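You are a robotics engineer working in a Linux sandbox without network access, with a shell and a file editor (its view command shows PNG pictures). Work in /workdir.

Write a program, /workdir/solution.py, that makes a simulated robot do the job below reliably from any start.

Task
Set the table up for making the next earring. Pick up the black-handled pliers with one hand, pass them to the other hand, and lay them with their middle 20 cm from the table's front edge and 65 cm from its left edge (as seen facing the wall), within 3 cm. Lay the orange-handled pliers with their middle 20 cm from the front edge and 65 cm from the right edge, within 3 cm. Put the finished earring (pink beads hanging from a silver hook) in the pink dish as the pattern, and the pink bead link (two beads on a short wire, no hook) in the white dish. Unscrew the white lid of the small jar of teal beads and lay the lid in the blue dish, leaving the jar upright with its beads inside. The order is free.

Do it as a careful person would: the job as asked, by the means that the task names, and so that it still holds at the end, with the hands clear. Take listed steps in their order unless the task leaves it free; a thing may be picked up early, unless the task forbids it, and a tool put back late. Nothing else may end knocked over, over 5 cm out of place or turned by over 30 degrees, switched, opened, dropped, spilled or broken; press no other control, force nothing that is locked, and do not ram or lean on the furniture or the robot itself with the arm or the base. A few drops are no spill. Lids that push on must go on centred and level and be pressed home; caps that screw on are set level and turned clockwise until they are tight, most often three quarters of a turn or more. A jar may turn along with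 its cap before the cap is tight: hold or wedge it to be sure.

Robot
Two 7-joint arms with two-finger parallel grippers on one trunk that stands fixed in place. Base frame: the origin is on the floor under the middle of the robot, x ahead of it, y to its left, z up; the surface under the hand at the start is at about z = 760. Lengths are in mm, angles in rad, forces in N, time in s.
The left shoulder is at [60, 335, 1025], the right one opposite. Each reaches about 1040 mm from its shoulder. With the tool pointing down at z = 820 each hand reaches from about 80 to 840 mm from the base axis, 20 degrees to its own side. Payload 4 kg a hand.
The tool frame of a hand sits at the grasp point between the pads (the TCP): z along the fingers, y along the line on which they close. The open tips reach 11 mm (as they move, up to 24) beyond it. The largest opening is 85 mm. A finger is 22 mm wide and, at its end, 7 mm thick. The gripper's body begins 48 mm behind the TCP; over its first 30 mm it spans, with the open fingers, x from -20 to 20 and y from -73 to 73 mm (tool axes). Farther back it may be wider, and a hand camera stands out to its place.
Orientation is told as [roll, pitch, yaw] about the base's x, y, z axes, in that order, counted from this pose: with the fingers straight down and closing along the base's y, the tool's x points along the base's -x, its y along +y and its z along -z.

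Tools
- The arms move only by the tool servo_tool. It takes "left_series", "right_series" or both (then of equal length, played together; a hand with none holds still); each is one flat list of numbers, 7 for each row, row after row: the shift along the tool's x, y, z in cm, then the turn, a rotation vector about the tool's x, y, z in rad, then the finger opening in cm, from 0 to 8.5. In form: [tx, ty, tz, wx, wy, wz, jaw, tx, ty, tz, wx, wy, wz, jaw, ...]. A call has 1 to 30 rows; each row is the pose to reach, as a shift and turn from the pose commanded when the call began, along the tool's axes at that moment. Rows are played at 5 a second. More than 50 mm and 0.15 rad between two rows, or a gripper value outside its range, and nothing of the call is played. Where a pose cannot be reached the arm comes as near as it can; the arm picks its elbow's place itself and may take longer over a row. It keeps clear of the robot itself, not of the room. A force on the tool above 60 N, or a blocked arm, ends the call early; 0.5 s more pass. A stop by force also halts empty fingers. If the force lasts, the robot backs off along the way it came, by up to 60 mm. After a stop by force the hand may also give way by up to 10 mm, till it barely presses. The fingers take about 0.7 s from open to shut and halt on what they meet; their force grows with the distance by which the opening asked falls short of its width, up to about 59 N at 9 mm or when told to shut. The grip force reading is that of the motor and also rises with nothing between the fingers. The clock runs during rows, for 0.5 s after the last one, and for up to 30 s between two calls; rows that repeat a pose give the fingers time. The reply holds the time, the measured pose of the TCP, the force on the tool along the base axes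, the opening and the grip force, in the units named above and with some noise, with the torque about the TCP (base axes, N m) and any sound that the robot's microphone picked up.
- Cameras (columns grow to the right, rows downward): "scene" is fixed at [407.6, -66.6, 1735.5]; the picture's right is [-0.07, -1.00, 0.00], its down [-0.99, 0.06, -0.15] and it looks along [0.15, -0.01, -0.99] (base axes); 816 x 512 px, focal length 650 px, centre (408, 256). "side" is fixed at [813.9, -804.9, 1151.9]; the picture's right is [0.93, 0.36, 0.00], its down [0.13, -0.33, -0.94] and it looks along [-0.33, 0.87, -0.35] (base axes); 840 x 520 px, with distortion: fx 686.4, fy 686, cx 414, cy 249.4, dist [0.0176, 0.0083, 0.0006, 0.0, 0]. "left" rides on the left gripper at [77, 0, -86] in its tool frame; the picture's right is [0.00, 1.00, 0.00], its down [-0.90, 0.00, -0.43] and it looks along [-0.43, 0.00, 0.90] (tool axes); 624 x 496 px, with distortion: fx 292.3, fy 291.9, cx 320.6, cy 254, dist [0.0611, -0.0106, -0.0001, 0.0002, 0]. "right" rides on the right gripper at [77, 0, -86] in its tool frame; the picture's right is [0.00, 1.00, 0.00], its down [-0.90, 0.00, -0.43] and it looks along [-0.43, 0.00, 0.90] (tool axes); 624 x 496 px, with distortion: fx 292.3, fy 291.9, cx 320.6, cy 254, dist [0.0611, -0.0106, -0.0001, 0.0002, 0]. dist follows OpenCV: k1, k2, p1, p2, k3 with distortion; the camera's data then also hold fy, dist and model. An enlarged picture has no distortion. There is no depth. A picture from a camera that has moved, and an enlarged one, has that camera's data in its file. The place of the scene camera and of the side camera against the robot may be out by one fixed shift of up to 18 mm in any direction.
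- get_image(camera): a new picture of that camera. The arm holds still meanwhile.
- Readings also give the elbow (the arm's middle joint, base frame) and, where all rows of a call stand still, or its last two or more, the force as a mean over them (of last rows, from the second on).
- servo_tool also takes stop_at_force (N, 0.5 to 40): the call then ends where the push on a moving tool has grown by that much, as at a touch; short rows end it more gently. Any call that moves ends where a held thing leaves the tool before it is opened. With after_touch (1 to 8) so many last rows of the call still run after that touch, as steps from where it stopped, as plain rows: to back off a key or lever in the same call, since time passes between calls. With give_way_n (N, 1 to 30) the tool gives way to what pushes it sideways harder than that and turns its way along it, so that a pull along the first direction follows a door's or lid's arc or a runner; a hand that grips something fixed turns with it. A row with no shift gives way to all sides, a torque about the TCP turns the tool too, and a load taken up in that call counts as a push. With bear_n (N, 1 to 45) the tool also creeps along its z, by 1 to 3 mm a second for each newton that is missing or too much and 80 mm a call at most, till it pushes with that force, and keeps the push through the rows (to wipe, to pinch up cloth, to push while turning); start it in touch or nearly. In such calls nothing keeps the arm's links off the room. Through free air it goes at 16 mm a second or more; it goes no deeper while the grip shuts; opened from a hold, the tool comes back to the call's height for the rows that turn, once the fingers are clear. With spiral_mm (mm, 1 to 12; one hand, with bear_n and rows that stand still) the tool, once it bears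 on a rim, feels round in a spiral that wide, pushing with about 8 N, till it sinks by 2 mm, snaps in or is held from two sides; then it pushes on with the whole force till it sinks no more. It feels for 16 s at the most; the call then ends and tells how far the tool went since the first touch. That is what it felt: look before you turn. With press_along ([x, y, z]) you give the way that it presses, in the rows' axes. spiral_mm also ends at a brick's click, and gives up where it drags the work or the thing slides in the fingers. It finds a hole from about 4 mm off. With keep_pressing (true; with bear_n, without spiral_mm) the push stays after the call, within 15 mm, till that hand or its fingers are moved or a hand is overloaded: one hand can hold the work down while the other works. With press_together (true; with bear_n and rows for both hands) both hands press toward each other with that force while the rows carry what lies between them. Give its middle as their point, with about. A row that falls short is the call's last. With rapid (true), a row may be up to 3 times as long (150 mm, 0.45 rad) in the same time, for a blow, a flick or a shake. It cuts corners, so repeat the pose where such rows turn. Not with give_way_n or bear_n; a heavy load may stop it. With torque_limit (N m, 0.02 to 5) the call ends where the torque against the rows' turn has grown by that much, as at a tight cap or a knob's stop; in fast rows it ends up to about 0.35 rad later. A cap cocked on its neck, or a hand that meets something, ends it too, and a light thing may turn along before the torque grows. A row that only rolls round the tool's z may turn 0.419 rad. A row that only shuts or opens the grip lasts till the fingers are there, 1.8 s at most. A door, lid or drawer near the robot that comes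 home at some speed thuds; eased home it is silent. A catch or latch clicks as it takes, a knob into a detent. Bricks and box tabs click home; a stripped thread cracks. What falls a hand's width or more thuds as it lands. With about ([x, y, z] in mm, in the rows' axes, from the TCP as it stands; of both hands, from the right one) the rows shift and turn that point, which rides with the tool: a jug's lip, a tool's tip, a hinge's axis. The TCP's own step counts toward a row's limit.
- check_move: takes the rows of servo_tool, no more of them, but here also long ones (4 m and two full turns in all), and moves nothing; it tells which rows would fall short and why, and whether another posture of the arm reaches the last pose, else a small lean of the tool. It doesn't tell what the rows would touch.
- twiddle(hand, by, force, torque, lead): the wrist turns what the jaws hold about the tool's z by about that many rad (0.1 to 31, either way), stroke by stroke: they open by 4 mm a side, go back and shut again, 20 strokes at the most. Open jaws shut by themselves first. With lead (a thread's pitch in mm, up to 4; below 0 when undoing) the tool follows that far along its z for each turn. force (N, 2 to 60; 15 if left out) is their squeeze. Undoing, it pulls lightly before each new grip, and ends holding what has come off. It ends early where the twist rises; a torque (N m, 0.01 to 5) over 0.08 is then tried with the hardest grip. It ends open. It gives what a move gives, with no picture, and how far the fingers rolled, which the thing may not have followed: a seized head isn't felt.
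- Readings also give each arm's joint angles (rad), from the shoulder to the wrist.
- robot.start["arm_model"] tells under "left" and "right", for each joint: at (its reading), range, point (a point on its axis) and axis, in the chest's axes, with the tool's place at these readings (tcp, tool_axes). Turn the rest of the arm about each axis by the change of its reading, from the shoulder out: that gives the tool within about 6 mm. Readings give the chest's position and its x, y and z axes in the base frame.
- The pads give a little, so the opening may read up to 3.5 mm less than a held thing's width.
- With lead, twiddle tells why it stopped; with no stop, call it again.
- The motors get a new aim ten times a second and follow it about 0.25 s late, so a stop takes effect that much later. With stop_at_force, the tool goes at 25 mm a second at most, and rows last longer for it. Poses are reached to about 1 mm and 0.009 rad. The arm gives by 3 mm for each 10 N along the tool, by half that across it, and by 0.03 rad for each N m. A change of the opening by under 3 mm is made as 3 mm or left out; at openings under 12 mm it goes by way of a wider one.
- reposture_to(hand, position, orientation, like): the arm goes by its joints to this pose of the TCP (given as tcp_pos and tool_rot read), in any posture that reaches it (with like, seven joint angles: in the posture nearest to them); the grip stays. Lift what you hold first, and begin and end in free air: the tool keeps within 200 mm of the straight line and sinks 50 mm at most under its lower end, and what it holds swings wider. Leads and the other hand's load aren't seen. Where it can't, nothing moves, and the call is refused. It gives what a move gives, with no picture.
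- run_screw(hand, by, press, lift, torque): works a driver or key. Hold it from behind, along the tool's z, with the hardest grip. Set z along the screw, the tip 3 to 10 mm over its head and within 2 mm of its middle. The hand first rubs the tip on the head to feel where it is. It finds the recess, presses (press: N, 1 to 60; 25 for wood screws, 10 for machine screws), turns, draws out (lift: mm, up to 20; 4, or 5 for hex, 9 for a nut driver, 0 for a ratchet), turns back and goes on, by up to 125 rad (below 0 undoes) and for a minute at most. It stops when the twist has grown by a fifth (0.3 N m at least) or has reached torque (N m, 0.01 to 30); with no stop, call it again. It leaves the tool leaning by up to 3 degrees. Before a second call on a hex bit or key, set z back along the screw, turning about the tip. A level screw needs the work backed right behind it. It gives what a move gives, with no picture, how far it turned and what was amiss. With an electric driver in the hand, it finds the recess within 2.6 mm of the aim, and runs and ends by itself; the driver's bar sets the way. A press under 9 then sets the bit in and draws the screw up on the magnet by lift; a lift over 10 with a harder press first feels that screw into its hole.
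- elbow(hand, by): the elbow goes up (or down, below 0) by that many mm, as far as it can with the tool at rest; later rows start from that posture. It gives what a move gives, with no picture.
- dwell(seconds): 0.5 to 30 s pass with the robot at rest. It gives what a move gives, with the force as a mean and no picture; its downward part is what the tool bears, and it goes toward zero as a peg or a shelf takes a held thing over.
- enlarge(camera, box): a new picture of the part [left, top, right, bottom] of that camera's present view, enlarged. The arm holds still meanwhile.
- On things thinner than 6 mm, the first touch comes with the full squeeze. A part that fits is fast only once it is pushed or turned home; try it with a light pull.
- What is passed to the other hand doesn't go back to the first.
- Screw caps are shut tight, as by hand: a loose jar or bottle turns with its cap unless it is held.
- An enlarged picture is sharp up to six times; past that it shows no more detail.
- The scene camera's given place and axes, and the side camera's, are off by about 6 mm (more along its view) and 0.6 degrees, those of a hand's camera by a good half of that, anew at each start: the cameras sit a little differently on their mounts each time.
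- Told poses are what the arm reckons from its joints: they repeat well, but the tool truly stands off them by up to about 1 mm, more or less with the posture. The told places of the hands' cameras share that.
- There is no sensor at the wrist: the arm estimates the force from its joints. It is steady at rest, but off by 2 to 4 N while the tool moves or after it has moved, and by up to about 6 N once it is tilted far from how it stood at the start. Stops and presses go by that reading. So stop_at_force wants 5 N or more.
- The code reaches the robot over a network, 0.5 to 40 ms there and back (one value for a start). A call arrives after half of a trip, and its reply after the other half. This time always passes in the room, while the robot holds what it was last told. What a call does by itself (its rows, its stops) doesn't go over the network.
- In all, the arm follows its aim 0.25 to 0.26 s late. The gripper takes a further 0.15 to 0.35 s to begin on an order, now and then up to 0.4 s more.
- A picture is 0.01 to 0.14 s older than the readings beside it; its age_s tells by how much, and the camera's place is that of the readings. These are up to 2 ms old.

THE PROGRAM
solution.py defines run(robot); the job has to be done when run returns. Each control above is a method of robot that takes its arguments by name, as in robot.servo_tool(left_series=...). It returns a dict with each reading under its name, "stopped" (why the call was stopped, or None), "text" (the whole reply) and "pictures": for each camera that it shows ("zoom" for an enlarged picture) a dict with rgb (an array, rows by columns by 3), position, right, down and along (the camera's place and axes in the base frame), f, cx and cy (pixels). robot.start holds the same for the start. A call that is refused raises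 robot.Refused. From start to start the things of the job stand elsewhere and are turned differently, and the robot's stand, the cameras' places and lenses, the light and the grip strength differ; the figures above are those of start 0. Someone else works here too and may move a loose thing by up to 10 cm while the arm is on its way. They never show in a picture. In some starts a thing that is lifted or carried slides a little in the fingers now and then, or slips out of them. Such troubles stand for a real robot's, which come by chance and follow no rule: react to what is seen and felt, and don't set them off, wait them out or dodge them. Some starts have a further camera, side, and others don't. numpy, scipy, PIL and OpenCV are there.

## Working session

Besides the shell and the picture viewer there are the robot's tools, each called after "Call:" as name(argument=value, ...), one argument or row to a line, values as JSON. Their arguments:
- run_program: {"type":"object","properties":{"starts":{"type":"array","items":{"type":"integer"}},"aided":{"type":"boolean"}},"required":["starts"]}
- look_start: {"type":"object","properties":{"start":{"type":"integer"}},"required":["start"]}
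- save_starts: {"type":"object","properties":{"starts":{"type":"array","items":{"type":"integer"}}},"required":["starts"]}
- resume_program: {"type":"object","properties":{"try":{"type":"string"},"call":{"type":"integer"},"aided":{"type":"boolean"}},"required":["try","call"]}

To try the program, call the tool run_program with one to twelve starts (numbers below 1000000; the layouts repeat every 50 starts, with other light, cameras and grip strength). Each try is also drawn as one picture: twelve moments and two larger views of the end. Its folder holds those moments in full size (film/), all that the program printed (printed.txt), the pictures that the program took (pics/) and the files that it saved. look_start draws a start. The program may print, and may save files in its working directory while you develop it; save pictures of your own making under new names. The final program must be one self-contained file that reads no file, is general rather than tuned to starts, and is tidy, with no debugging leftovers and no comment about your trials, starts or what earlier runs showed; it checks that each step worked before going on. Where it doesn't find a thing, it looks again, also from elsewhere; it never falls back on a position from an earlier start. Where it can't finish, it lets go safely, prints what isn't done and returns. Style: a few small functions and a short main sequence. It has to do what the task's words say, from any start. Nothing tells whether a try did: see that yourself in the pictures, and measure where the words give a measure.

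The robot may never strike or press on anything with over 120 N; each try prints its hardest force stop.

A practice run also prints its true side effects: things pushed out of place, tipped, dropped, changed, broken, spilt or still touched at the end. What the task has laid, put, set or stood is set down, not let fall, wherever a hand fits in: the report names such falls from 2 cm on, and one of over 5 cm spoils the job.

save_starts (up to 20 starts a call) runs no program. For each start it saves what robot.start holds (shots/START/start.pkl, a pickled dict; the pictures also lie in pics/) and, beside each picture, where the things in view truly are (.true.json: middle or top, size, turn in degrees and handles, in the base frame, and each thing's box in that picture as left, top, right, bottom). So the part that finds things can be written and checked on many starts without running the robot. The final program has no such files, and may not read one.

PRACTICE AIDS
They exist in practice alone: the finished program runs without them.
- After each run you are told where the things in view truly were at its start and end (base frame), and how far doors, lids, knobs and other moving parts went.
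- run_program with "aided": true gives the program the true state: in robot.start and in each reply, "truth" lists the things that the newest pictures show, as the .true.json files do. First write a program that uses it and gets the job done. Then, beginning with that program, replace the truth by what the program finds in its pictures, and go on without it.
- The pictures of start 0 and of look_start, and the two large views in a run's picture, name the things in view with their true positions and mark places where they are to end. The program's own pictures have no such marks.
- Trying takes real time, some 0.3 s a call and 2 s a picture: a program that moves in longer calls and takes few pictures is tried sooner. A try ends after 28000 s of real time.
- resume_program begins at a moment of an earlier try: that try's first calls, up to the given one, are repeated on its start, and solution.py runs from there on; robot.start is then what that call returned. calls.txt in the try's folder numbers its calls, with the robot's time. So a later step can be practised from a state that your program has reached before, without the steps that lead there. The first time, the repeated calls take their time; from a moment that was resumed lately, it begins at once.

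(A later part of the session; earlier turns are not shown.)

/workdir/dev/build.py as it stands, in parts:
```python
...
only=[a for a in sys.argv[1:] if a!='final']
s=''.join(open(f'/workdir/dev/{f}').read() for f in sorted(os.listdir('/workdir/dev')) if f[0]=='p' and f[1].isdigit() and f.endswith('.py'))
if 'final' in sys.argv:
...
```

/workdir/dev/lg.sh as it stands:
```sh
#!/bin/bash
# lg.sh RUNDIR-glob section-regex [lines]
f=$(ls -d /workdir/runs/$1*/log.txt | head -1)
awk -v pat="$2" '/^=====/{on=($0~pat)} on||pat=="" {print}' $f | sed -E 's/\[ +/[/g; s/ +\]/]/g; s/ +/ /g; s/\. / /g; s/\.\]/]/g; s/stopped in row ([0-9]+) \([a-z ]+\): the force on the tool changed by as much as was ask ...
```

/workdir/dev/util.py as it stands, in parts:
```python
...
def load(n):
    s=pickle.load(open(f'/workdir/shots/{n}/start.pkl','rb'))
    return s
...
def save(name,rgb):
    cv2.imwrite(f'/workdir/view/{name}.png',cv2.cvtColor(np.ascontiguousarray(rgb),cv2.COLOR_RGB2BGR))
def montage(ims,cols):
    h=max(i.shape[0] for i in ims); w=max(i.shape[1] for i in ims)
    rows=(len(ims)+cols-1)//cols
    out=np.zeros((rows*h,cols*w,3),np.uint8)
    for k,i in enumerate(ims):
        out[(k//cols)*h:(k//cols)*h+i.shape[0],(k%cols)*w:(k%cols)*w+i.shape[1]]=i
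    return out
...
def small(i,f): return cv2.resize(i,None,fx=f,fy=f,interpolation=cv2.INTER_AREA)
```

```bash
cd /workdir; dev/lg.sh 008 "link|orange" | grep -B2 -A2 -E "TOUCH" | cut -c1-150; cat > dev/pv.py <<'E'
import sys,glob,pickle,cv2,numpy as np
sys.path.insert(0,'/workdir/dev')
from util import save,montage,small
def getp(run,k):
    p=pickle.load(open(glob.glob(f'/workdir/runs/{run}*/p{int(k):03d}.pkl')[0],'rb'))
    p['rgb']=cv2.imdecode(p['rgb'],1)
    if 'free' in p: p['free']=cv2.imdecode(p['free'],0)
    return p
if __name__=='__main__':
    ims=[]; run=sys.argv[1]
    for k in sys.argv[3:]:
        if ':' in k: run,k=k.split(':')
        p=getp(run,k); im=p['rgb'].copy()
        if 'free' in p: im[cv2.morphologyEx(p['free'],cv2.MORPH_GRADIENT,np.ones((2,2)))>0]=(255,255,0)
        cv2.putText(im,k,(5,25),0,.8,(255,0,0),2); ims.append(small(im,float(sys.argv[2])))
    save('a',montage(ims,min(len(ims),int(1900/ims[0].shape[1]))))
E
python dev/pv.py 008 .6 2 3 4 7 8
```

```text
 125.1 left [694.6 186 871.5] [0.8 0.4 -0] [4 20 0] F [-1.2 -1.3 -1.6] T [0.45 -0.44 -0.2] jaw 16.3 0.1 
 126.2 left [692.8 184.5 826.3] [-1 -1.1 -0.2] [4 20 0] F [-1.4 -0.6 -1.2] T [0.23 -0.38 0.07] jaw 16.3 0.0 
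 129.5 left [695.1 185.4 790.7] [1.3 -0.2 9.9] [4 20 0] F [-1.2 0.5 -0.1] T [0.04 -0.12 -0.11] jaw 16.3 0.1 TOUCH 14 
 130.4 left [694.2 186 790.7] [-0.9 0.6 -0.3] [4 20 0] F [-1.3 -0.6 -0.8] T [0.29 -0.25 -0.17] jaw 16.3 0.0 
 131.9 left [694.2 186 790.6] [0 0 -0.1] [4 20 0] F [-1.1 -1.2 -0.3] T [0.27 -0.32 -0.33] jaw 3.2 0.0 
--
 144.8 left [687.1 185.6 871.1] [0.5 0.3 -0.3] [4 31 0] F [-1.2 1.4 -1.2] T [0 -0.48 -0.26] jaw 16.3 0.0 
 145.7 left [686.4 184.8 827] [-0.2 -0.5 0.6] [3 31 0] F [0.3 0.3 -0.1] T [0.29 -0.1 -0.16] jaw 16.3 0.0 
 148.9 left [687.2 185 790.8] [0.6 -0.3 10.1] [3 31 0] F [-0.6 -1.3 -0.1] T [0.39 -0.33 0.03] jaw 16.3 0.0 TOUCH 14 
 149.9 left [687.3 185 791] [0.1 0 -0.1] [4 31 0] F [-0.3 -1.3 -0.9] T [0.38 -0.35 0.01] jaw 16.3 0.0 
 151.4 left [687.4 185 791] [0.1 0 0] [4 31 0] F [-0.3 -1.2 -0.9] T [0.38 -0.35 0] jaw 2.9 0.1 
--
 164.0 left [688 185.9 870.7] [0.3 0.2 -0.7] [3 31 0] F [0.6 -0.1 -0.1] T [0.44 -0.09 -0.17] jaw 16.3 0.1 
 164.9 left [688.2 185.4 826.5] [0.5 -0.3 0.1] [3 32 0] F [-1.8 -1.2 0.5] T [0.25 -0.51 -0.04] jaw 16.3 0.1 
 168.2 left [687.8 185.5 790.9] [0.1 -0.2 10.2] [3 32 0] F [-0.8 0.8 -0.1] T [0.2 -0.05 0.04] jaw 16.3 0.0 TOUCH 14 
 169.1 left [687.8 185.5 790.9] [0 0 -0.3] [3 32 0] F [-0.9 0.8 -0.1] T [0.21 -0.07 0.04] jaw 16.3 0.1 
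 170.7 left [687.8 185.5 790.8] [0 0 -0.1] [3 32 0] F [-0.6 -0.2 -0.5] T [0.2 -0.09 0.06] jaw 2.9 0.1 
--
 184.6 right [494.1 -19.3 871.3] [-0.2 0.2 -0.2] [72 17 0] F [-0.9 -1.1 -1.7] T [0.2 -0.06 0.12] jaw 25.9 0.1 
 185.6 right [494.8 -19.8 825.5] [0.5 -0.3 -0.5] [72 17 0] F [-1.6 -1.2 1.1] T [0.12 -0.29 0.07] jaw 25.9 0.0 
 189.5 right [494.2 -19 786.1] [-0.1 0.5 5.8] [72 17 0] F [-1.2 -0.8 1.4] T [-0.01 -0.19 0.04] jaw 25.9 0.0 TOUCH 17 
 190.4 right [494.3 -18.9 787.2] [0.1 0.1 0.3] [72 17 0] F [-1 -0.7 0.2] T [0.01 -0.18 0] jaw 25.9 0.1 
 192.1 right [494.3 -18.9 787.3] [0 0 0.1] [72 17 0] F [-0.8 -0.7 0.4] T [0 -0.15 -0.01] jaw 11.5 48.6 
--
 197.5 right [422.2 -38.9 871.2] [-0.3 0.1 -0.3] [77 17 0] F [-1.2 -2.6 -1.8] T [0.36 -0.27 -0.01] jaw 11.5 48.0 
 198.4 right [421.9 -39 826.2] [-0.6 -0 -0.3] [77 17 0] F [-1.9 -0.3 0.7] T [0.07 -0.18 0.02] jaw 11.5 48.2 
 201.7 right [423.2 -38.8 787.1] [0.7 0.2 6.3] [77 17 0] F [-1.3 0 0.6] T [0.02 -0.15 0.07] jaw 11.5 48.1 TOUCH 14 
 202.6 right [423 -39.2 788] [-0.2 -0.4 0.3] [77 17 0] F [-2.3 -0.8 -0.3] T [0.21 -0.34 -0.02] jaw 11.5 48.0 
 204.3 right [423 -39.1 788] [0 0.1 0] [77 17 0] F [-2.2 -0.9 0.2] T [0.22 -0.33 -0.02] jaw 25.9 0.0 
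```

View /workdir/view/a.png

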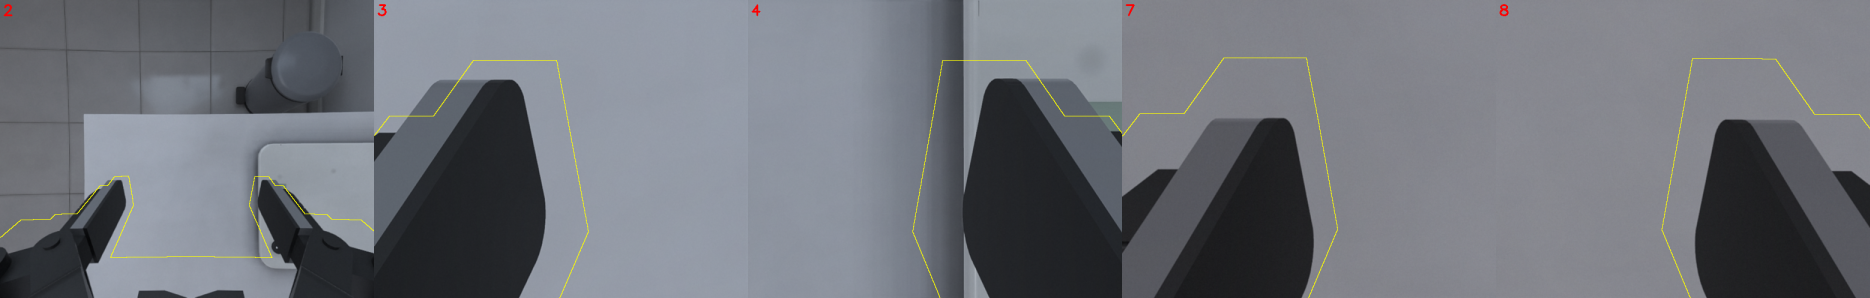

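```bash
cd /workdir; W=170 dev/lg.sh 008 "black" | grep -v "^pic" | sed -E 's/ T \[[^]]*\]//' | head -52; W=170 dev/lg.sh 008 "unscrew" | sed -E 's/ T \[[^]]*\]//' | head -36
```

```text
===== pass and lay the black pliers
 211.7 right [429.4 -470.1 1039.4] [-0.6 -0.1 -0.6] [-69 25 0] F [-1.2 0.1 -0.6] jaw 85.1 0.1 
 214.6 left [374.4 182.4 869.3] [-0.8 -1 -0.7] [16 20 -0] F [0.1 -0.4 -0.9] jaw 84.8 0.1 
glance left [453 206] []
room 0.00
 217.3 left [674.3 106.1 869.4] [0.7 1.4 -0.6] [-20 20 -0] F [0.5 0.6 -1.3] jaw 84.8 0.1 
glance left [750 76] []
spot black pliers [([754.3, 61.6], 20, 0.93)]
plan 0.43 right [-69.9 44.8 -0] [-0.13 0.75 10 26] [754.3 61.6] 20
 221.4 left [430.6 571.2 1038.8] [0.6 1.2 -1.2] [69 25 -0] F [-0.5 0.2 -0.7] jaw 84.8 0.1 
 224.9 right [533.5 50.2 869.7] [0.6 0.4 -0.3] [13 43 -0] F [-2.2 -1.2 -1.3] jaw 85.1 0.2 
glance right [754 62] []
spot black pliers [([759.8, 69.7], 24, 0.87)]
plan 0.38 right [-65.5 44.3 -0] [-0.17 0.75 10 26] [759.8 69.7] 24
 227.2 right [674.3 80.2 870] [0.6 -1.1 -0.3] [14 43 0] F [-1.8 -0.8 -0.7] jaw 25.6 0.0 
 228.1 right [673 82 825.3] [-0.7 0.7 0.5] [14 43 0] F [0 -0.2 -0.8] jaw 25.6 0.0 
 232.1 right [673.3 81.1 785] [-0.4 -0.2 5.9] [14 43 0] F [0.4 0 0.1] jaw 25.6 0.3 TOUCH 17 
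 233.0 right [673.3 81.1 785.1] [0 0 -0.7] [14 43 0] F [0.5 0 -0.3] jaw 25.6 0.4 
 234.5 right [673.4 80.9 785.9] [0.1 -0.2 0.8] [14 43 0] F [0.3 -0.4 -2] jaw 9.9 40.8 
 235.8 right [673.3 80.6 870.9] [-0.1 -0.3 0] [14 43 0] F [-1.2 -0.8 -2.3] jaw 9.9 41.5 
 238.0 right [420.1 131.6 870.9] [0.2 0 0.6] [21 43 -0] F [-0.9 -1.1 -0.8] jaw 9.6 41.1 
check left left hand would fall short: row 9, 10, 11, 12, 13, 14 (row 9: joint 6, 7 at its end (1 is at the shoulder); short by 5.0 mm and 0.035 rad; another posture of t
 243.2 left [529.7 237.4 965] [-0.6 -0.1 -0] [-94 36 0] F [-0.5 0.3 -2.6] jaw 84.8 0.0 
 244.5 left [544.6 192.2 954.5] [0.7 0.1 -0.5] [-116 37 -0] F [0.7 -1.4 -1.2] jaw 84.8 0.1 
in hand [3.7 1.1] -10.1 0.7015541574673656
 246.1 left [495.9 99.6 909.2] [-0 -0.8 0.8] [-126 37 0] F [-1 -0.8 -1.3] jaw 32.3 0.1 
 249.1 left [488.3 89.8 867.6] [0.4 0.4 -0.4] [-126 37 0] F [0.5 0.2 -1.4] jaw 32.3 0.1 
 250.8 left [488.1 89.5 867.6] [-0.2 -0.3 0] [-126 37 0] F [0.1 -1.6 -1.7] jaw 11.2 41.8 
 252.5 right [420.8 132 870.7] [-0.1 0.2 0.1] [21 43 0] F [-2.3 -1 -0.5] jaw 25.6 1.0 
 253.8 right [375.7 114.8 922.1] [-0.6 -0.4 0] [21 43 -0] F [0.7 0.9 -2.3] jaw 25.6 0.1 
plan 0.12 left [-39.9 -33.9 -3] [3.74 0.65 10 32] [445.2 238.1] 90
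 257.8 right [428.8 -469.8 1039.3] [-1.2 0.2 -0.7] [-69 25 -0] F [-0.7 0.9 -1.5] jaw 85.1 0.0 
 260.3 left [408.5 302.8 873] [-0.6 1 0] [-56 37 -0] F [-2.2 -0.6 -2.1] jaw 2.9 0.1 stopped in row 11 (left hand): the held thing left the tool; the 
TROUBLE stopped in row 11 (left hand): the held thing left the tool; the commanded pose is now the measured one
 265.6 left [429.6 570.3 1039.9] [-0.4 0.3 -0.1] [69 25 0] F [-0.4 0.1 -1.1] jaw 85.1 0.1 
check left left hand would fall short: row 7, 8, 9, 10, 11, 12, 13 (row 7: joint 4 at its end (1 is at the shoulder); short by 38.0 mm and 0.087 rad; no clear posture rea
check left left hand would fall short: row 11, 12, 13, 14, 15 (row 11: joint 4, 7 at its end (1 is at the shoulder); short by 18.0 mm and 0.209 rad; no clear posture reac
reposture left [1.63 0.83 -0.41 2.33 -2.35 -1.33 -0.21]
 266.5 left [429.6 570.3 1039.8] [0 0 -0.1] [69 25 0] F [-0.4 0.1 -0.9] jaw 85.1 0.0 
TROUBLE it found no way there; nothing moved
check left left hand would fall short: row 7, 8, 9, 10, 11, 12, 13 (row 7: joint 4 at its end (1 is at the shoulder); short by 38.0 mm and 0.07 rad; no clear posture reac
check left left hand would fall short: row 11, 12, 13, 14, 15 (row 11: joint 4 at its end (1 is at the shoulder); short by 18.0 mm and 0.227 rad; no clear posture reaches
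reposture left [1.63 0.83 -0.41 2.33 -2.35 -1.33 -0.21]
 267.5 left [429.6 570.3 1039.8] [0 0 0] [69 25 0] F [-0.4 0.1 -0.9] jaw 85.1 0.0 
TROUBLE it found no way there; nothing moved
===== unscrew the lid and lay it in the blue dish
 271.4 left [291.3 47.7 871.6] [0.8 -0.8 1.6] [-10 20 -0] F [-1.3 0.6 -1.3] jaw 85.1 0.1 
pic 63
glance left [371 35] [('blue dish', [365.8, 26.4], 0.61)]
spot blue dish [([365.8, 26.4], 0, 0.61)]
 275.6 left [428.1 570.4 1040.7] [-1.9 0.4 0.7] [69 25 -0] F [0.6 -0.4 -0.1] jaw 85.1 0.1 
check right right hand would fall short: row 8, 9, 10, 11, 12, 13, 14, 15, 16, 17, 18, 19 (row 8: joint 4 at its end (1 is at the shoulder); short by 8.0 mm and 0.087 rad
 280.5 right [372.2 -386.5 922.4] [-0.1 0.1 -0.5] [133 51 -0] F [-2 0.2 2.5] jaw 85.1 0.0 
 283.3 right [346.4 -349.1 870] [-0.2 -0.3 0] [60 63 0] F [-0.9 -1.5 0.4] jaw 85.1 0.1 
pic 64
glance right [468 -133] [('white dish', [388.5, -140.5], 0.62), ('blue dish', [369.2, 34.8], 0.42)]
spot jar [([480.9, -136.1], 0, 0.76)]
plan 0.32 left [-4 0 2] [0 1.05 46 66] [480.9 -136.1] -90
check right right hand would fall short: row 3, 4, 5, 6, 7, 8, 9, 10, 11, 12, 13, 14, 15, 16, 17, 18, 19 (row 3: joint 4 at its end (1 is at the shoulder); short by 9.0 m
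 288.9 right [404.3 -431.5 986.9] [0.4 0.7 0] [-140 37 -0] F [-1.3 0.6 -0.8] jaw 85.1 0.0 
 291.6 right [430.2 -470.2 1041.1] [0.2 -0.2 1.1] [-69 25 0] F [-0.5 -0.2 -3.4] jaw 85.1 0.1 
 298.9 left [480.6 94.8 869.9] [-0.3 0.2 -0.1] [-90 60 -1] F [-1 -0.4 -2.7] jaw 85.1 0.0 
 299.6 left [480.4 94.4 870.4] [-0.5 -0.2 0.4] [-90 60 1] F [-0.4 -1.8 -3.5] jaw 85.1 0.0 
pic 65
glance left [481 -136] [('white dish', [379.0, -121.9], 0.48)]
spot jar [([466.5, -133.4], 0, 0.65)]
plan 0.41 left [-4 0 2] [0 1.05 46 66] [466.5 -133.4] -120
 302.1 left [581.8 65.8 870.2] [-0 -0.6 0.2] [-120 60 0] F [-0.3 0.3 -2.5] jaw 85.1 0.0 
pic 66
glance left [466 -133] [('white dish', [386.7, -119.4], 0.46)]
spot jar [([469.7, -128.7], 0, 0.6)]
plan 0.35 left [-4 0 2] [0 1.05 46 66] [469.7 -128.7] -120
 305.0 left [478.1 -113.3 867.9] [-0.2 0.4 0.6] [-120 60 0] F [-0.8 -0.4 -2.4] jaw 66.6 0.0 
 309.7 left [478.8 -113.9 781.3] [0.5 -0.2 -1] [-120 60 0] F [-1.3 0.1 -2.2] jaw 66.6 0.1 
 311.4 left [478.8 -113.9 781.5] [0 0 0.2] [-120 60 -0] F [-1 -0.6 -2.1] jaw 44.2 46.5 
 315.8 right [410.4 -229.8 918.3] [-1 -0.1 -0.7] [60 34 0] F [-1 -2.1 -0.7] jaw 85.1 0.0 
pic 67
lid []
TROUBLE the lid is not where it should be
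 320.3 right [430.5 -470 1040.7] [0.5 0 0.7] [-69 25 -0] F [-2.1 0.8 -2] jaw 85.1 0.1 
 321.8 left [478.9 -113.8 781.5] [0 0 0] [-120 60 -0] F [-0.1 -0.8 -1.8] jaw 58.2 0.1 
```

```bash
cd /workdir/dev; ls; wc -l p*.py; cat p1_motion.py
```

```text
base.py
build.py
env.py
gather.py
kin_test.py
lay.py
layouts.pkl
lg.sh
p1_motion.py
p2_vision.py
p3_find.py
p4_bench.py
p5_handle.py
p6_steps.py
pv.py
t1.py
t2.py
t3.py
t4.py
t5.py
t6.py
util.py
  233 p1_motion.py
   97 p2_vision.py
  198 p3_find.py
  237 p4_bench.py
  173 p5_handle.py
  258 p6_steps.py
   16 pv.py
 1212 total
"""Sets the table up for the next earring. Lengths in mm, angles in rad, base frame."""
import itertools
from collections import namedtuple

import cv2
import numpy as np
from scipy import ndimage
from scipy.optimize import least_squares, minimize
from scipy.spatial.transform import Rotation

TABLE = 760.0
UP = np.array([0.0, 0.0, 1.0])
UPPER_ARM, FOREARM, WRIST_TO_TCP = 420.8, 314.3, 309.5
JOINT_LIMITS = np.array([3.05, 2.2, 3.05, 2.53, 3.05, 2.04, 3.05])
FINGERS_DOWN = np.diag([1.0, -1.0, -1.0])
OPEN = 85.0
PAD_CORNER = 4.0


ONLY = []  #DEV
KEPT = [0]  #DEV
np.set_printoptions(suppress=True, precision=2, linewidth=200)  #DEV
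def log(*a):  #DEV
    print(*a, file=open('log.txt', 'a'))  #DEV
def keep(p):  #DEV
    import pickle  #DEV
    KEPT[0] += 1; log('pic', KEPT[0])  #DEV
    q = dict(p, rgb=cv2.imencode('.png', p['rgb'])[1])  #DEV
    if 'free' in q: q['free'] = cv2.imencode('.png', q['free'])[1]  #DEV
    pickle.dump(q, open('p%03d.pkl' % KEPT[0], 'wb'))  #DEV


class Trouble(Exception):
    """A step went wrong in a way that a fresh look and another try may mend."""


# ---------------------------------------------------------------- geometry

def unit(angle):
    return np.array([np.cos(angle), np.sin(angle)])


def bearing(v):
    return np.arctan2(v[1], v[0])


def wrap(angle):
    return (angle + np.pi) % (2 * np.pi) - np.pi


def placed(points, xy, yaw):
    """Points of a thing's own plane, with the thing at `xy` and turned by `yaw`."""
    return xy + np.asarray(points, float) @ np.array([unit(yaw), unit(yaw + np.pi / 2)])


def along(corners, count):
    """Evenly spaced points on a polyline."""
    corners = np.asarray(corners, float)
    run = np.r_[0, np.cumsum(np.linalg.norm(np.diff(corners, axis=0), axis=1))]
    return np.stack([np.interp(np.linspace(0, run[-1], count), run, c) for c in corners.T], 1)


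def above(xy, height):
    """The points at this height over the table."""
    xy = np.asarray(xy, float)[..., :2]
    return np.concatenate([xy, np.broadcast_to(TABLE + height, xy.shape[:-1])[..., None]], -1)


def attitude(heading, tilt, roll=0.0):
    """Tool axes with the camera's side facing `heading` and the fingers leaning that way by `tilt`."""
    return Rotation.from_euler("ZYX", [heading, -tilt, roll]).as_matrix() @ FINGERS_DOWN


def angles_of(axes):
    return Rotation.from_matrix(axes @ FINGERS_DOWN).as_euler("ZYX") * [1, -1, 1]


def tip_reach(opening):
    """How far the fingertips stand beyond the TCP."""
    return np.sqrt(57.15 ** 2 - (opening / 2 - 5.6) ** 2) - 32.85


def hand_boxes(opening):
    """The hand as boxes (x, y, z ranges) in the tool frame, from the fingertips back."""
    tip, half = tip_reach(opening), opening / 2
    finger = [[(-11, 11), (half, half + 7), (tip - 38, tip)],
              [(-8, 8), (half + 7, half + 14), (tip - 38, tip - 6)],
              [(-14, 14), (half + 2, half + 31), (tip - 58, tip - 38)],
              [(-19.5, 19.5), (half, half + 13), (tip - 60, tip - 41)],
              [(-19.5, 19.5), (0, half + 8), (-84, tip - 60)],
              [(-10, 10), (half + 8, 62 + half / 4), (-95, tip - 56)]]
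    mirrored = [[x, (-y[1], -y[0]), z] for x, y, z in finger]
    body = [[(-32, 32), (-42, 42), (-103, -63)], [(-54, 38), (-38, 38), (-230, -85)],
            [(38, 99), (-15, 15), (-125, -84)], [(38, 81), (-47, 47), (-166, -140)]]
    return np.array(finger + mirrored + body, float)


def box_points(boxes, count):
    return np.array([list(itertools.product(*np.linspace(b[:, 0], b[:, 1], count, axis=1))) for b in boxes])


# ---------------------------------------------------------------- arms

class Arm:
    def __init__(self, robot, name, readings):
        self.robot, self.name, self.readings = robot, name, readings
        self.side = 1 if name == "left" else -1
        self.shoulder = np.array([60.0, 335.0 * self.side, 1025.0])
        self.jaw = OPEN
        self.mount = np.zeros(4)
        self.load = None

    def read(self, what):
        return np.array(self.readings[f"{self.name}_{what}"])

    @property
    def position(self):
        return self.read("tcp_pos")

    @property
    def axes(self):
        return Rotation.from_euler("xyz", self.read("tool_rot")).as_matrix() @ np.diag([-1.0, 1.0, -1.0])

    def outward(self, point):
        return bearing(point[:2] - self.shoulder[:2])

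    def stretch(self, position, axes):
        """Distance from the shoulder to the wrist."""
        return np.linalg.norm(position - WRIST_TO_TCP * axes[:, 2] - self.shoulder)

    def posture(self, position, axes):
        """Joint angles for this pose with the elbow up and far from the limits, and the room left."""
        span = self.stretch(position, axes)
        if not 260 < span < UPPER_ARM + FOREARM - 8:
            return None, -1.0
        line = (position - WRIST_TO_TCP * axes[:, 2] - self.shoulder) / span
        out = np.cross(UP, line) / np.hypot(*line[:2])
        foot = (span ** 2 + UPPER_ARM ** 2 - FOREARM ** 2) / (2 * span)
        options = []
        for swivel in (0.3, 0.7, -0.1):
            off = np.cos(swivel) * np.cross(line, out) + np.sin(swivel) * self.side * out
            elbow = foot * line + np.sqrt(UPPER_ARM ** 2 - foot ** 2) * off
            upper, fore, hinge = elbow / UPPER_ARM, (span * line - elbow) / FOREARM, np.cross(off, line)
            frames = [np.stack([np.cross(hinge, z), hinge, z], 1) for z in (upper, fore)]
            first, last = Rotation.from_matrix([frames[0], frames[1].T @ axes * [-1, -1, 1]]).as_euler("ZYZ")
            for wrist in (last, wrap(last * [1, -1, 1] + [np.pi, 0, np.pi])):
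                options.append(np.r_[first, np.arccos(upper @ fore), wrist])
        room = [min(np.min(JOINT_LIMITS - np.abs(q)), 0.6) - 0.01 * k for k, q in enumerate(options)]
        signs = [-self.side, 1, self.side, 1, self.side, 1, self.side]
        return options[int(np.argmax(room))] * signs, max(room)

    def rows(self, poses):
        """servo_tool's rows for (position, axes, opening) triples."""
        here, axes = self.position, self.axes
        rows, turn = [], np.zeros(3)
        for p, a, jaw in poses:
            short = Rotation.from_matrix(axes.T @ a).as_rotvec()
            long = short * (1 - 2 * np.pi / max(np.linalg.norm(short), 1e-9))
            turn = min(short, long, key=lambda v: np.linalg.norm(v - turn))
            rows += [*(axes.T @ (p - here) / 10), *turn, jaw / 10]
        return {f"{self.name}_series": [float(v) for v in rows]}

    def line(self, position, axes, step, winding=0):
        """Poses on the straight way to this one, at most `step` apart."""
        start, first = self.position, angles_of(self.axes)
        turn = wrap(angles_of(axes) - first) + [2 * np.pi * winding, 0, 0]
        sweep = np.linalg.norm(turn)
        count = int(max(np.linalg.norm(position - start) / step, sweep / 0.13)) + 1
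        return [(start + t * (position - start), attitude(*(first + t * turn)), self.jaw)
                for t in np.arange(1, count + 1) / count]

    def play(self, poses, **options):
        """Moves through the poses; tells whether a touch that was asked for ended the move."""
        for k in range(0, len(poses), 22):
            reply = self.robot.servo_tool(**self.rows(poses[k:k + 22]), **options)
            self.readings.update(reply)
            log('  %6.1f' % reply['clock'], self.name, self.position.round(1), (self.position - poses[k:k + 22][-1][0]).round(1), np.degrees(angles_of(self.axes)).round(), 'F', self.read('ft_force'), 'T', self.read('torque'), 'jaw', self.read('opening'), self.read('grip_force'), reply['stopped'] or '', reply.get('sound', ''))  #DEV
            if reply["stopped"] and "as much as was asked" in reply["stopped"]:
                return True
            if reply["stopped"]:
                raise Trouble(reply["stopped"])
        return False

    def move(self, position, axes=None, step=30.0, **options):
        poses = self.line(position, self.axes if axes is None else axes, step)
        return self.play(poses + poses[-1:], **options)

    def grip(self, opening):
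        self.jaw = opening
        self.play([(self.position, self.axes, opening)] * 3)

    def holds(self, width):
        return self.read("grip_force") > 8 and max(width - 5, 1) < self.read("opening") < width + 6

    def in_reach(self, poses):
        text = self.robot.check_move(**self.rows(poses))["text"]
        if "fall short" in text: log('check', self.name, text)  #DEV
        return "fall short" not in text

    def travel(self, position, axes, then=()):
        """Goes through free air to a pose from which the poses `then` can follow."""
        sequel = [(p, a, self.jaw) for p, a in then]
        for winding in (0, -np.sign(wrap(angles_of(axes)[0] - angles_of(self.axes)[0]))):
            poses = self.line(position, axes, 40.0, winding)
            if self.in_reach(poses[::-1][::len(poses) // 20 + 1][::-1] + sequel):
                self.play(poses + poses[-1:])
                return
        joints, _ = self.posture(position, axes)
        if joints is None:
            raise Trouble("a pose is out of reach")
        log('reposture', self.name, np.round(joints, 2))  #DEV
        self.move(above(self.position, max(self.position[2] - TABLE, 200)))
        rpy = Rotation.from_matrix(axes * [-1, 1, -1]).as_euler("xyz")
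        lifted = above(position, max(position[2] - TABLE, 200))
        self.readings.update(self.robot.reposture_to(hand=self.name, position=lifted.tolist(),
                                                     orientation=rpy.tolist(), like=joints.tolist()))
        self.move(position, axes)

    def lower(self, position):
        """Goes down till it touches; gives how far above `position` that was."""
        if self.position[2] > position[2] + 45:
            self.play(self.line(position + 40 * UP, self.axes, 30.0))
        quick = self.line(position + 6 * UP, self.axes, 4.5)
        slow = [(position + height * UP, self.axes, self.jaw) for height in np.arange(4.7, -6, -1.3)]
        self.play(quick + slow, stop_at_force=6)
        return self.position[2] - position[2]

    def rise(self, by):
        self.move(self.position + by * UP)

    def solids(self):
        boxes = hand_boxes(self.read("opening")) + [-1.0, 1.0]
        return list(self.position + box_points(boxes, 4) @ self.axes.T)
```

```bash
cd /workdir/dev; cat p2_vision.py p3_find.py
```

```text
# ---------------------------------------------------------------- pictures

def project(picture, points):
    """Pixel (column, row) of base-frame points."""
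    rays = points - picture["position"]
    flat = np.stack([rays @ picture["right"], rays @ picture["down"]], -1)
    flat /= np.maximum(rays @ picture["along"], 1.0)[..., None]
    k1, k2 = picture.get("dist", (0, 0))[:2]
    r2 = np.minimum((flat ** 2).sum(-1, keepdims=True), 3.0)
    focal = [picture["f"], picture.get("fy", picture["f"])]
    return flat * (1 + k1 * r2 + k2 * r2 ** 2) * focal + [picture["cx"] - 0.5, picture["cy"] - 0.5]


def remount(picture, mount):
    """The picture with its camera shifted along its own axes and rolled by `mount`."""
    axes = np.stack([picture["right"], picture["down"], picture["along"]], 1)
    right, down, _ = (axes @ Rotation.from_euler("z", mount[3]).as_matrix()).T
    return dict(picture, position=picture["position"] + axes @ mount[:3], right=right, down=down)


def uncovered(picture, solids):
    """Mask of the pixels that these convex solids, given as sets of points, leave free."""
    free = np.ones(picture["rgb"].shape[:2], np.uint8)
    for points in solids:
        if np.all((points - picture["position"]) @ picture["along"] > 1):
            cv2.fillConvexPoly(free, cv2.convexHull(project(picture, points).astype(np.int32)), 0)
    return free


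def pad_outline(opening, side):
    """The rounded end of a pad's inner face, in the tool frame."""
    arc = np.linspace(0, np.pi, 40)
    x = PAD_CORNER * np.cos(arc) + np.sign(np.cos(arc)) * (11 - PAD_CORNER)
    z = tip_reach(opening) - PAD_CORNER * (1 - np.sin(arc))
    return np.stack([x, np.full(40, side * opening / 2), z], 1)


def pad_pixels(picture, side):
    """Pixels of the dark pad face in an enlarged picture of a fingertip."""
    grey = cv2.GaussianBlur(picture["rgb"].mean(2), (0, 0), 1.2)
    dark, light = np.percentile(grey, [4, 75])
    labels, _ = ndimage.label(ndimage.binary_opening(grey < dark + 0.4 * (light - dark), iterations=3))
    sizes = np.bincount(labels.ravel())[1:]
    return np.argwhere(labels == 1 + np.argmax(sizes))[:, ::-1]


def fit_mount(pictures, position, axes, opening):
    """The camera's correction that puts both fingertips where they are seen."""
    def extremes(pixels, side):
        return np.array([pixels[:, 1].min(), (side * pixels[:, 0]).min()])

    seen = {side: extremes(pad_pixels(p, side), side) - 0.5 for side, p in pictures.items()}

    def errors(mount):
        return np.concatenate([
            extremes(project(remount(p, mount), position + pad_outline(opening, side) @ axes.T), side) - seen[side]
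            for side, p in pictures.items()])

    return least_squares(errors, np.zeros(4), x_scale=[1, 1, 1, 0.01]).x


class View:
    """A square of one level over the table as seen from above: rows run along x, columns along y.

    `tone` holds the logarithm of each colour against that of the bare table."""

    def __init__(self, picture, centre, radius, cell, height):
        steps = np.arange(-radius, radius + cell / 2, cell)
        self.cell, self.corner = cell, np.asarray(centre[:2]) - radius
        self.xy = centre[:2] + np.stack(np.meshgrid(steps, steps, indexing="ij"), -1)
        pixels = project(picture, above(self.xy, height)).astype(np.float32)
        free = picture.get("free", np.ones(picture["rgb"].shape[:2], np.uint8))
        self.valid = cv2.remap(free, pixels, None, cv2.INTER_NEAREST) > 0
        shrink = picture["f"] * cell / (picture["position"][2] - TABLE)
        rgb = cv2.GaussianBlur(picture["rgb"].astype(np.float32), (0, 0), max(0.4 * shrink, 0.5))
        self.tone = np.log(cv2.remap(rgb, pixels, None, cv2.INTER_LINEAR, borderMode=cv2.BORDER_REPLICATE) + 8)
        self.tone -= table_tone(picture["rgb"][free > 0])
        self.tone[~self.valid] = 0

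    def mix(self, red, green, blue):
        return self.tone @ np.float32([red, green, blue])

    def sample(self, image, xy):
        index = np.moveaxis((xy - self.corner) / self.cell, -1, 0)
        return ndimage.map_coordinates(image, index, order=1, mode="nearest")

    def near(self, xy, radius):
        return np.linalg.norm(self.xy - xy[:2], axis=-1) < radius


def table_tone(pixels):
    """The table is the commonest of the brighter colours."""
    tones = np.log(pixels.reshape(-1, 3)[::7].astype(np.float32) + 8)
    grey = tones.mean(1)
    return np.median(tones[grey > np.percentile(grey, 40)], 0)


# ---------------------------------------------------------------- recognising things

DEBUG = False  #DEV
Seen = namedtuple("Seen", "xy yaw score")
Pliers = namedtuple("Pliers", "handle nose middle colour")

# Pliers lie with the pivot at the origin and the nose along x; `handle` is the left one's centre line.
PLIERS = {
    "black pliers": Pliers(along([(-25, 20), (-34.5, 30), (-43.5, 36.5), (-53.5, 41.2), (-63.5, 44), (-74.5, 45.4),
                                  (-83, 45.2)], 16), 30, (-32, -8), (-0.33, -0.33, -0.33, 0.6)),
    "orange pliers": Pliers(along([(-17, 11.8), (-27, 13.4), (-37, 17.5), (-47, 22), (-57, 25.8), (-67, 28),
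                                   (-77, 28.8), (-83, 28.4)], 16), 37, (-26, -4), (1.0, -0.4, -0.6, 0.4))}
# The earring's hook from its hinge, which is 8 mm from the middle of the two beads.
HOOK = along([(3.5, 0), (8, 0), (10.5, 3), (13.8, 4.5), (16.6, 3.2), (17.4, -0.4), (16, -7.4), (17.5, -14.5)], 30)
BEADS = {"earring": "pink dish", "link": "white dish"}
DISHES = ("pink dish", "white dish", "blue dish")
DISH_RADIUS, DISH_HEIGHT, DISH_FLOOR = 39.5, 23.0, 3.0
LID_RADIUS, LID_HEIGHT, JAR_HEIGHT = 22.3, 12.0, 61.0


def blur(image, sigma):
    return cv2.GaussianBlur(np.asarray(image, np.float32), (0, 0), sigma)


def grain(picture):
    """The size of a pixel on the table."""
    return float(np.clip((picture["position"][2] - TABLE) / picture["f"], 0.6, 1.5))


def peaks(view, score, least, apart):
    """The best places of a score map, as indices."""
    tops = np.argwhere((score > least) & (score == ndimage.maximum_filter(score, int(apart / view.cell))))
    return sorted(map(tuple, tops), key=lambda k: -score[k])[:12]


def table_corner(picture, guess, side, radius):
    """The table's front corner on this side: where it is brighter than the floor along both edges."""
    view = View(picture, guess, radius + 150, 1.5, 0)
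    light, inner = view.mix(0.33, 0.33, 0.33), ndimage.binary_erosion(view.valid, iterations=6)
    steps = []
    for axis, sign in ((0, 1), (1, -side)):
        step = sign * ndimage.gaussian_filter(light, 1.5, order=np.eye(2, dtype=int)[axis]) * inner
        inward = 1 if axis else -side
        mean = ndimage.uniform_filter1d(np.tanh(step / 0.1), 81, axis=1 - axis, origin=-40 * inward)
        steps.append(np.maximum(mean, 0))
    score = steps[0] * steps[1] * view.near(guess, radius)
    best = np.unravel_index(np.argmax(score), score.shape)
    log('corner', side, view.xy[best].round(1), score[best])  #DEV
    return view.xy[best] if score[best] > 0.05 else None


def rings(view, radius, least):
    """Circles of this radius, scored by the share of their rim that shows as a sharp edge."""
    tone = blur(view.tone, 0.7)
    slope = cv2.Sobel(tone, cv2.CV_32F, 0, 1) + 1j * cv2.Sobel(tone, cv2.CV_32F, 1, 0)
    inner = ndimage.binary_erosion(view.valid, iterations=4)
    if not inner.any():
        return []
    energy = (np.abs(slope) ** 2).sum(2)
    window = int(5 / view.cell) | 3
    crest = energy - ndimage.minimum_filter(energy, window)
    crest /= ndimage.maximum_filter(energy, window) + 3 * np.median(energy[inner]) + 0.002
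    edges = (slope ** 2).sum(2) / (energy + 1e-9) * np.sqrt(crest) * inner
    span = np.arange(-int(radius / view.cell) - 3, int(radius / view.cell) + 4) * view.cell
    offsets = span[:, None] + 1j * span
    rim = np.exp(-((np.abs(offsets) - radius) / max(view.cell, 1.0)) ** 2)
    kernel = rim * np.exp(2j * np.angle(offsets)) / rim.sum()
    score = sum(cv2.filter2D(np.float32(part(edges)), -1, np.float32(part(kernel)), borderType=cv2.BORDER_CONSTANT)
                for part in (np.real, np.imag))
    return [Seen(view.xy[k], 0.0, score[k]) for k in peaks(view, score, least, radius)]


def glaze(view, xy, inner, outer):
    """The colour of a pale, ring-shaped patch: pink, blue, white or None."""
    tones = view.tone[view.near(xy, outer) & ~view.near(xy, inner) & view.valid]
    if len(tones) < 30 or np.percentile(tones.max(1), 12) < -0.75:
        return None
    red, green, blue = np.median(tones, 0)
    if DEBUG: print('     glaze', xy, np.round([red - green, blue - red, green, np.percentile(tones.max(1), 12)], 2))  #DEV
    if abs(red - green) < 0.07:
        return "white" if abs(blue - red) < 0.17 else None
    return "pink" if 0.07 < red - green < 0.35 else "blue" if blue - red > 0.07 else None


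def find_dishes(picture, centre, radius):
    view = View(picture, centre, radius, grain(picture), DISH_HEIGHT)
    return [(f"{glaze(view, ring.xy, 28, 38)} dish", ring) for ring in rings(view, DISH_RADIUS, 0.42)]


def find_lids(picture, centre, radius, height):
    view = View(picture, centre, radius, grain(picture), height)
    return [ring for ring in rings(view, LID_RADIUS, 0.45) if glaze(view, ring.xy, 0, 19) == "white"
            and view.mix(0, 1, 0)[view.near(ring.xy, 19)].mean() > -0.05]


def shows_teal(picture, xy):
    """Whether teal beads are seen at the foot of a jar that stands here."""
    view = View(picture, xy, 16, 0.5, 8)
    teal = (view.mix(-1, 0.5, 0.5) > 0.15) & (view.mix(0, 1, 0) < -0.25)
    if DEBUG: print('     teal', teal.mean())  #DEV
    return teal.mean() > 0.08


def pliers_marks(kind):
    """Points on the handles (weight above 0) and beside them (below 0)."""
    handle = PLIERS[kind].handle
    across = np.gradient(handle, axis=0) @ [[0, 1], [-1, 0]]
    across /= np.linalg.norm(across, axis=1, keepdims=True)
    offsets, weights = (0, -2.5, 2.5, -8, 8, -12, 12), (1 / 3,) * 3 + (-1 / 4,) * 4
    points = np.concatenate([handle + offset * across for offset in offsets])
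    return np.concatenate([points, points * [1, -1]]), np.tile(np.repeat(weights, len(handle)), 2) / (2 * len(handle))


def handle_colour(view, kind):
    *mix, least = PLIERS[kind].colour
    return np.clip((view.mix(*mix) - least) / 0.4, 0, 1)


def fit_pliers(view, kind, xy, yaw):
    """The pliers' pose, starting from a rough one."""
    points, weights = pliers_marks(kind)
    evidence, pose = handle_colour(view, kind), np.r_[xy, 50 * yaw]
    for sigma in (4.0, 1.2):
        image = blur(evidence, sigma / view.cell)
        fit = minimize(lambda p: -view.sample(image, placed(points, p[:2], p[2] / 50)) @ weights, pose,
                       method="Nelder-Mead", options=dict(initial_simplex=pose + sigma * np.eye(4, 3), xatol=0.05))
        pose = fit.x
    return Seen(pose[:2], wrap(pose[2] / 50), -fit.fun)


def find_pliers(picture, centre, radius, kind):
    view = View(picture, centre, radius, 2.5, 7)
    evidence = blur(handle_colour(view, kind), 0.8)
    points, weights = pliers_marks(kind)
    yaws, scores = np.linspace(-np.pi, np.pi, 48, endpoint=False), []
    for yaw in yaws:
        kernel = np.zeros((65, 65), np.float32)
        np.add.at(kernel, tuple(np.rint(placed(points + [50, 0], 0, yaw) / view.cell + 32).astype(int).T), weights)
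        scores.append(cv2.filter2D(evidence, -1, kernel, borderType=cv2.BORDER_CONSTANT))
    best, fine = yaws[np.argmax(scores, 0)], View(picture, centre, radius, grain(picture), 7)
    fits = [fit_pliers(fine, kind, view.xy[k] + 50 * unit(best[k]), best[k])
            for k in peaks(view, np.max(scores, 0), 0.25, 50)[:4]]
    return sorted((f for f in fits if f.score > 0.58), key=lambda f: -f.score)


def pinkness(view):
    """How much pinker than its surroundings each place is."""
    pink, stride = view.mix(0.5, -1, 0.5), max(int(2 / view.cell), 1)
    ground = ndimage.median_filter(pink[::stride, ::stride], int(18 / (stride * view.cell)) | 1)
    return pink - cv2.resize(ground, pink.shape[::-1])


def pink_specks(picture, centre, radius):
    """Places that may be two pink beads side by side on plain ground, the likeliest first."""
    view = View(picture, centre, radius, 1.0, 3)
    pink = blur(pinkness(view), 1.0) * (blur(view.mix(0, -1, 1), 1.5) > -0.03)
    pair = np.max([np.minimum(view.sample(pink, view.xy + 3 * unit(a)), view.sample(pink, view.xy - 3 * unit(a)))
                   for a in np.arange(6) * np.pi / 6], 0)
    mottled = blur(np.abs(view.tone - blur(view.tone, 3)).max(2) > 0.1, 11)
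    score = np.minimum(blur(pair, 0.7), pink * 1.5) * np.clip(2 - 6 * mottled, 0, 1)
    return [Seen(view.xy[k], 0.0, score[k]) for k in peaks(view, score, 0.03, 16)]


def bead_pairs(picture, centre):
    """Earrings and links in a close picture; an earring's yaw points from its beads to its hinge."""
    view = View(picture, centre, 42, 0.2, 2.8)
    pink = blur(pinkness(view), 2)
    beads = ndimage.binary_closing(ndimage.binary_opening(pink > 0.09, iterations=3), iterations=5)
    light = view.mix(0.33, 0.33, 0.33)
    wire = np.clip(blur(np.abs(blur(light, 0.8) - blur(light, 4)), 3) / 0.05 - 0.3, 0, 1)
    wire *= ndimage.binary_erosion(view.valid, iterations=10) & ~ndimage.binary_dilation(beads, iterations=5)
    labels, count = ndimage.label(beads)
    found = []
    for label in range(1, count + 1):
        cells = view.xy[labels == label]
        spread, axes = np.linalg.eigh(np.cov(cells.T))
        width, length = np.sqrt(spread)
        if DEBUG: print('     blob', cells.mean(0), len(cells) * .04, width, length)  #DEV
        if not (0.8 < width < 1.9 and 2.5 < length < 4.1):
            continue
        xy, axis = cells.mean(0), bearing(axes[:, 1])
        score, yaw = max((view.sample(wire, placed(HOOK * [1, flip], xy + 8 * unit(yaw), yaw + fold)).mean(), yaw)
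                         for yaw in (axis, axis + np.pi) for flip in (1, -1) for fold in np.arange(-2.2, 2.2, 0.04))
        found.append(("earring" if score > 0.5 else "link", Seen(xy, wrap(yaw), score)))
    return found


def recognise(name, picture, centre, radius):
    """Where the thing may be in this picture, the likeliest place first."""
    if name in PLIERS:
        return find_pliers(picture, centre, radius, name)
    if name in DISHES:
        return [seen for kind, seen in find_dishes(picture, centre, radius) if kind == name]
    if name in BEADS:
        return pink_specks(picture, centre, radius)
    return find_lids(picture, centre, radius, JAR_HEIGHT if name == "jar" else LID_HEIGHT)
```

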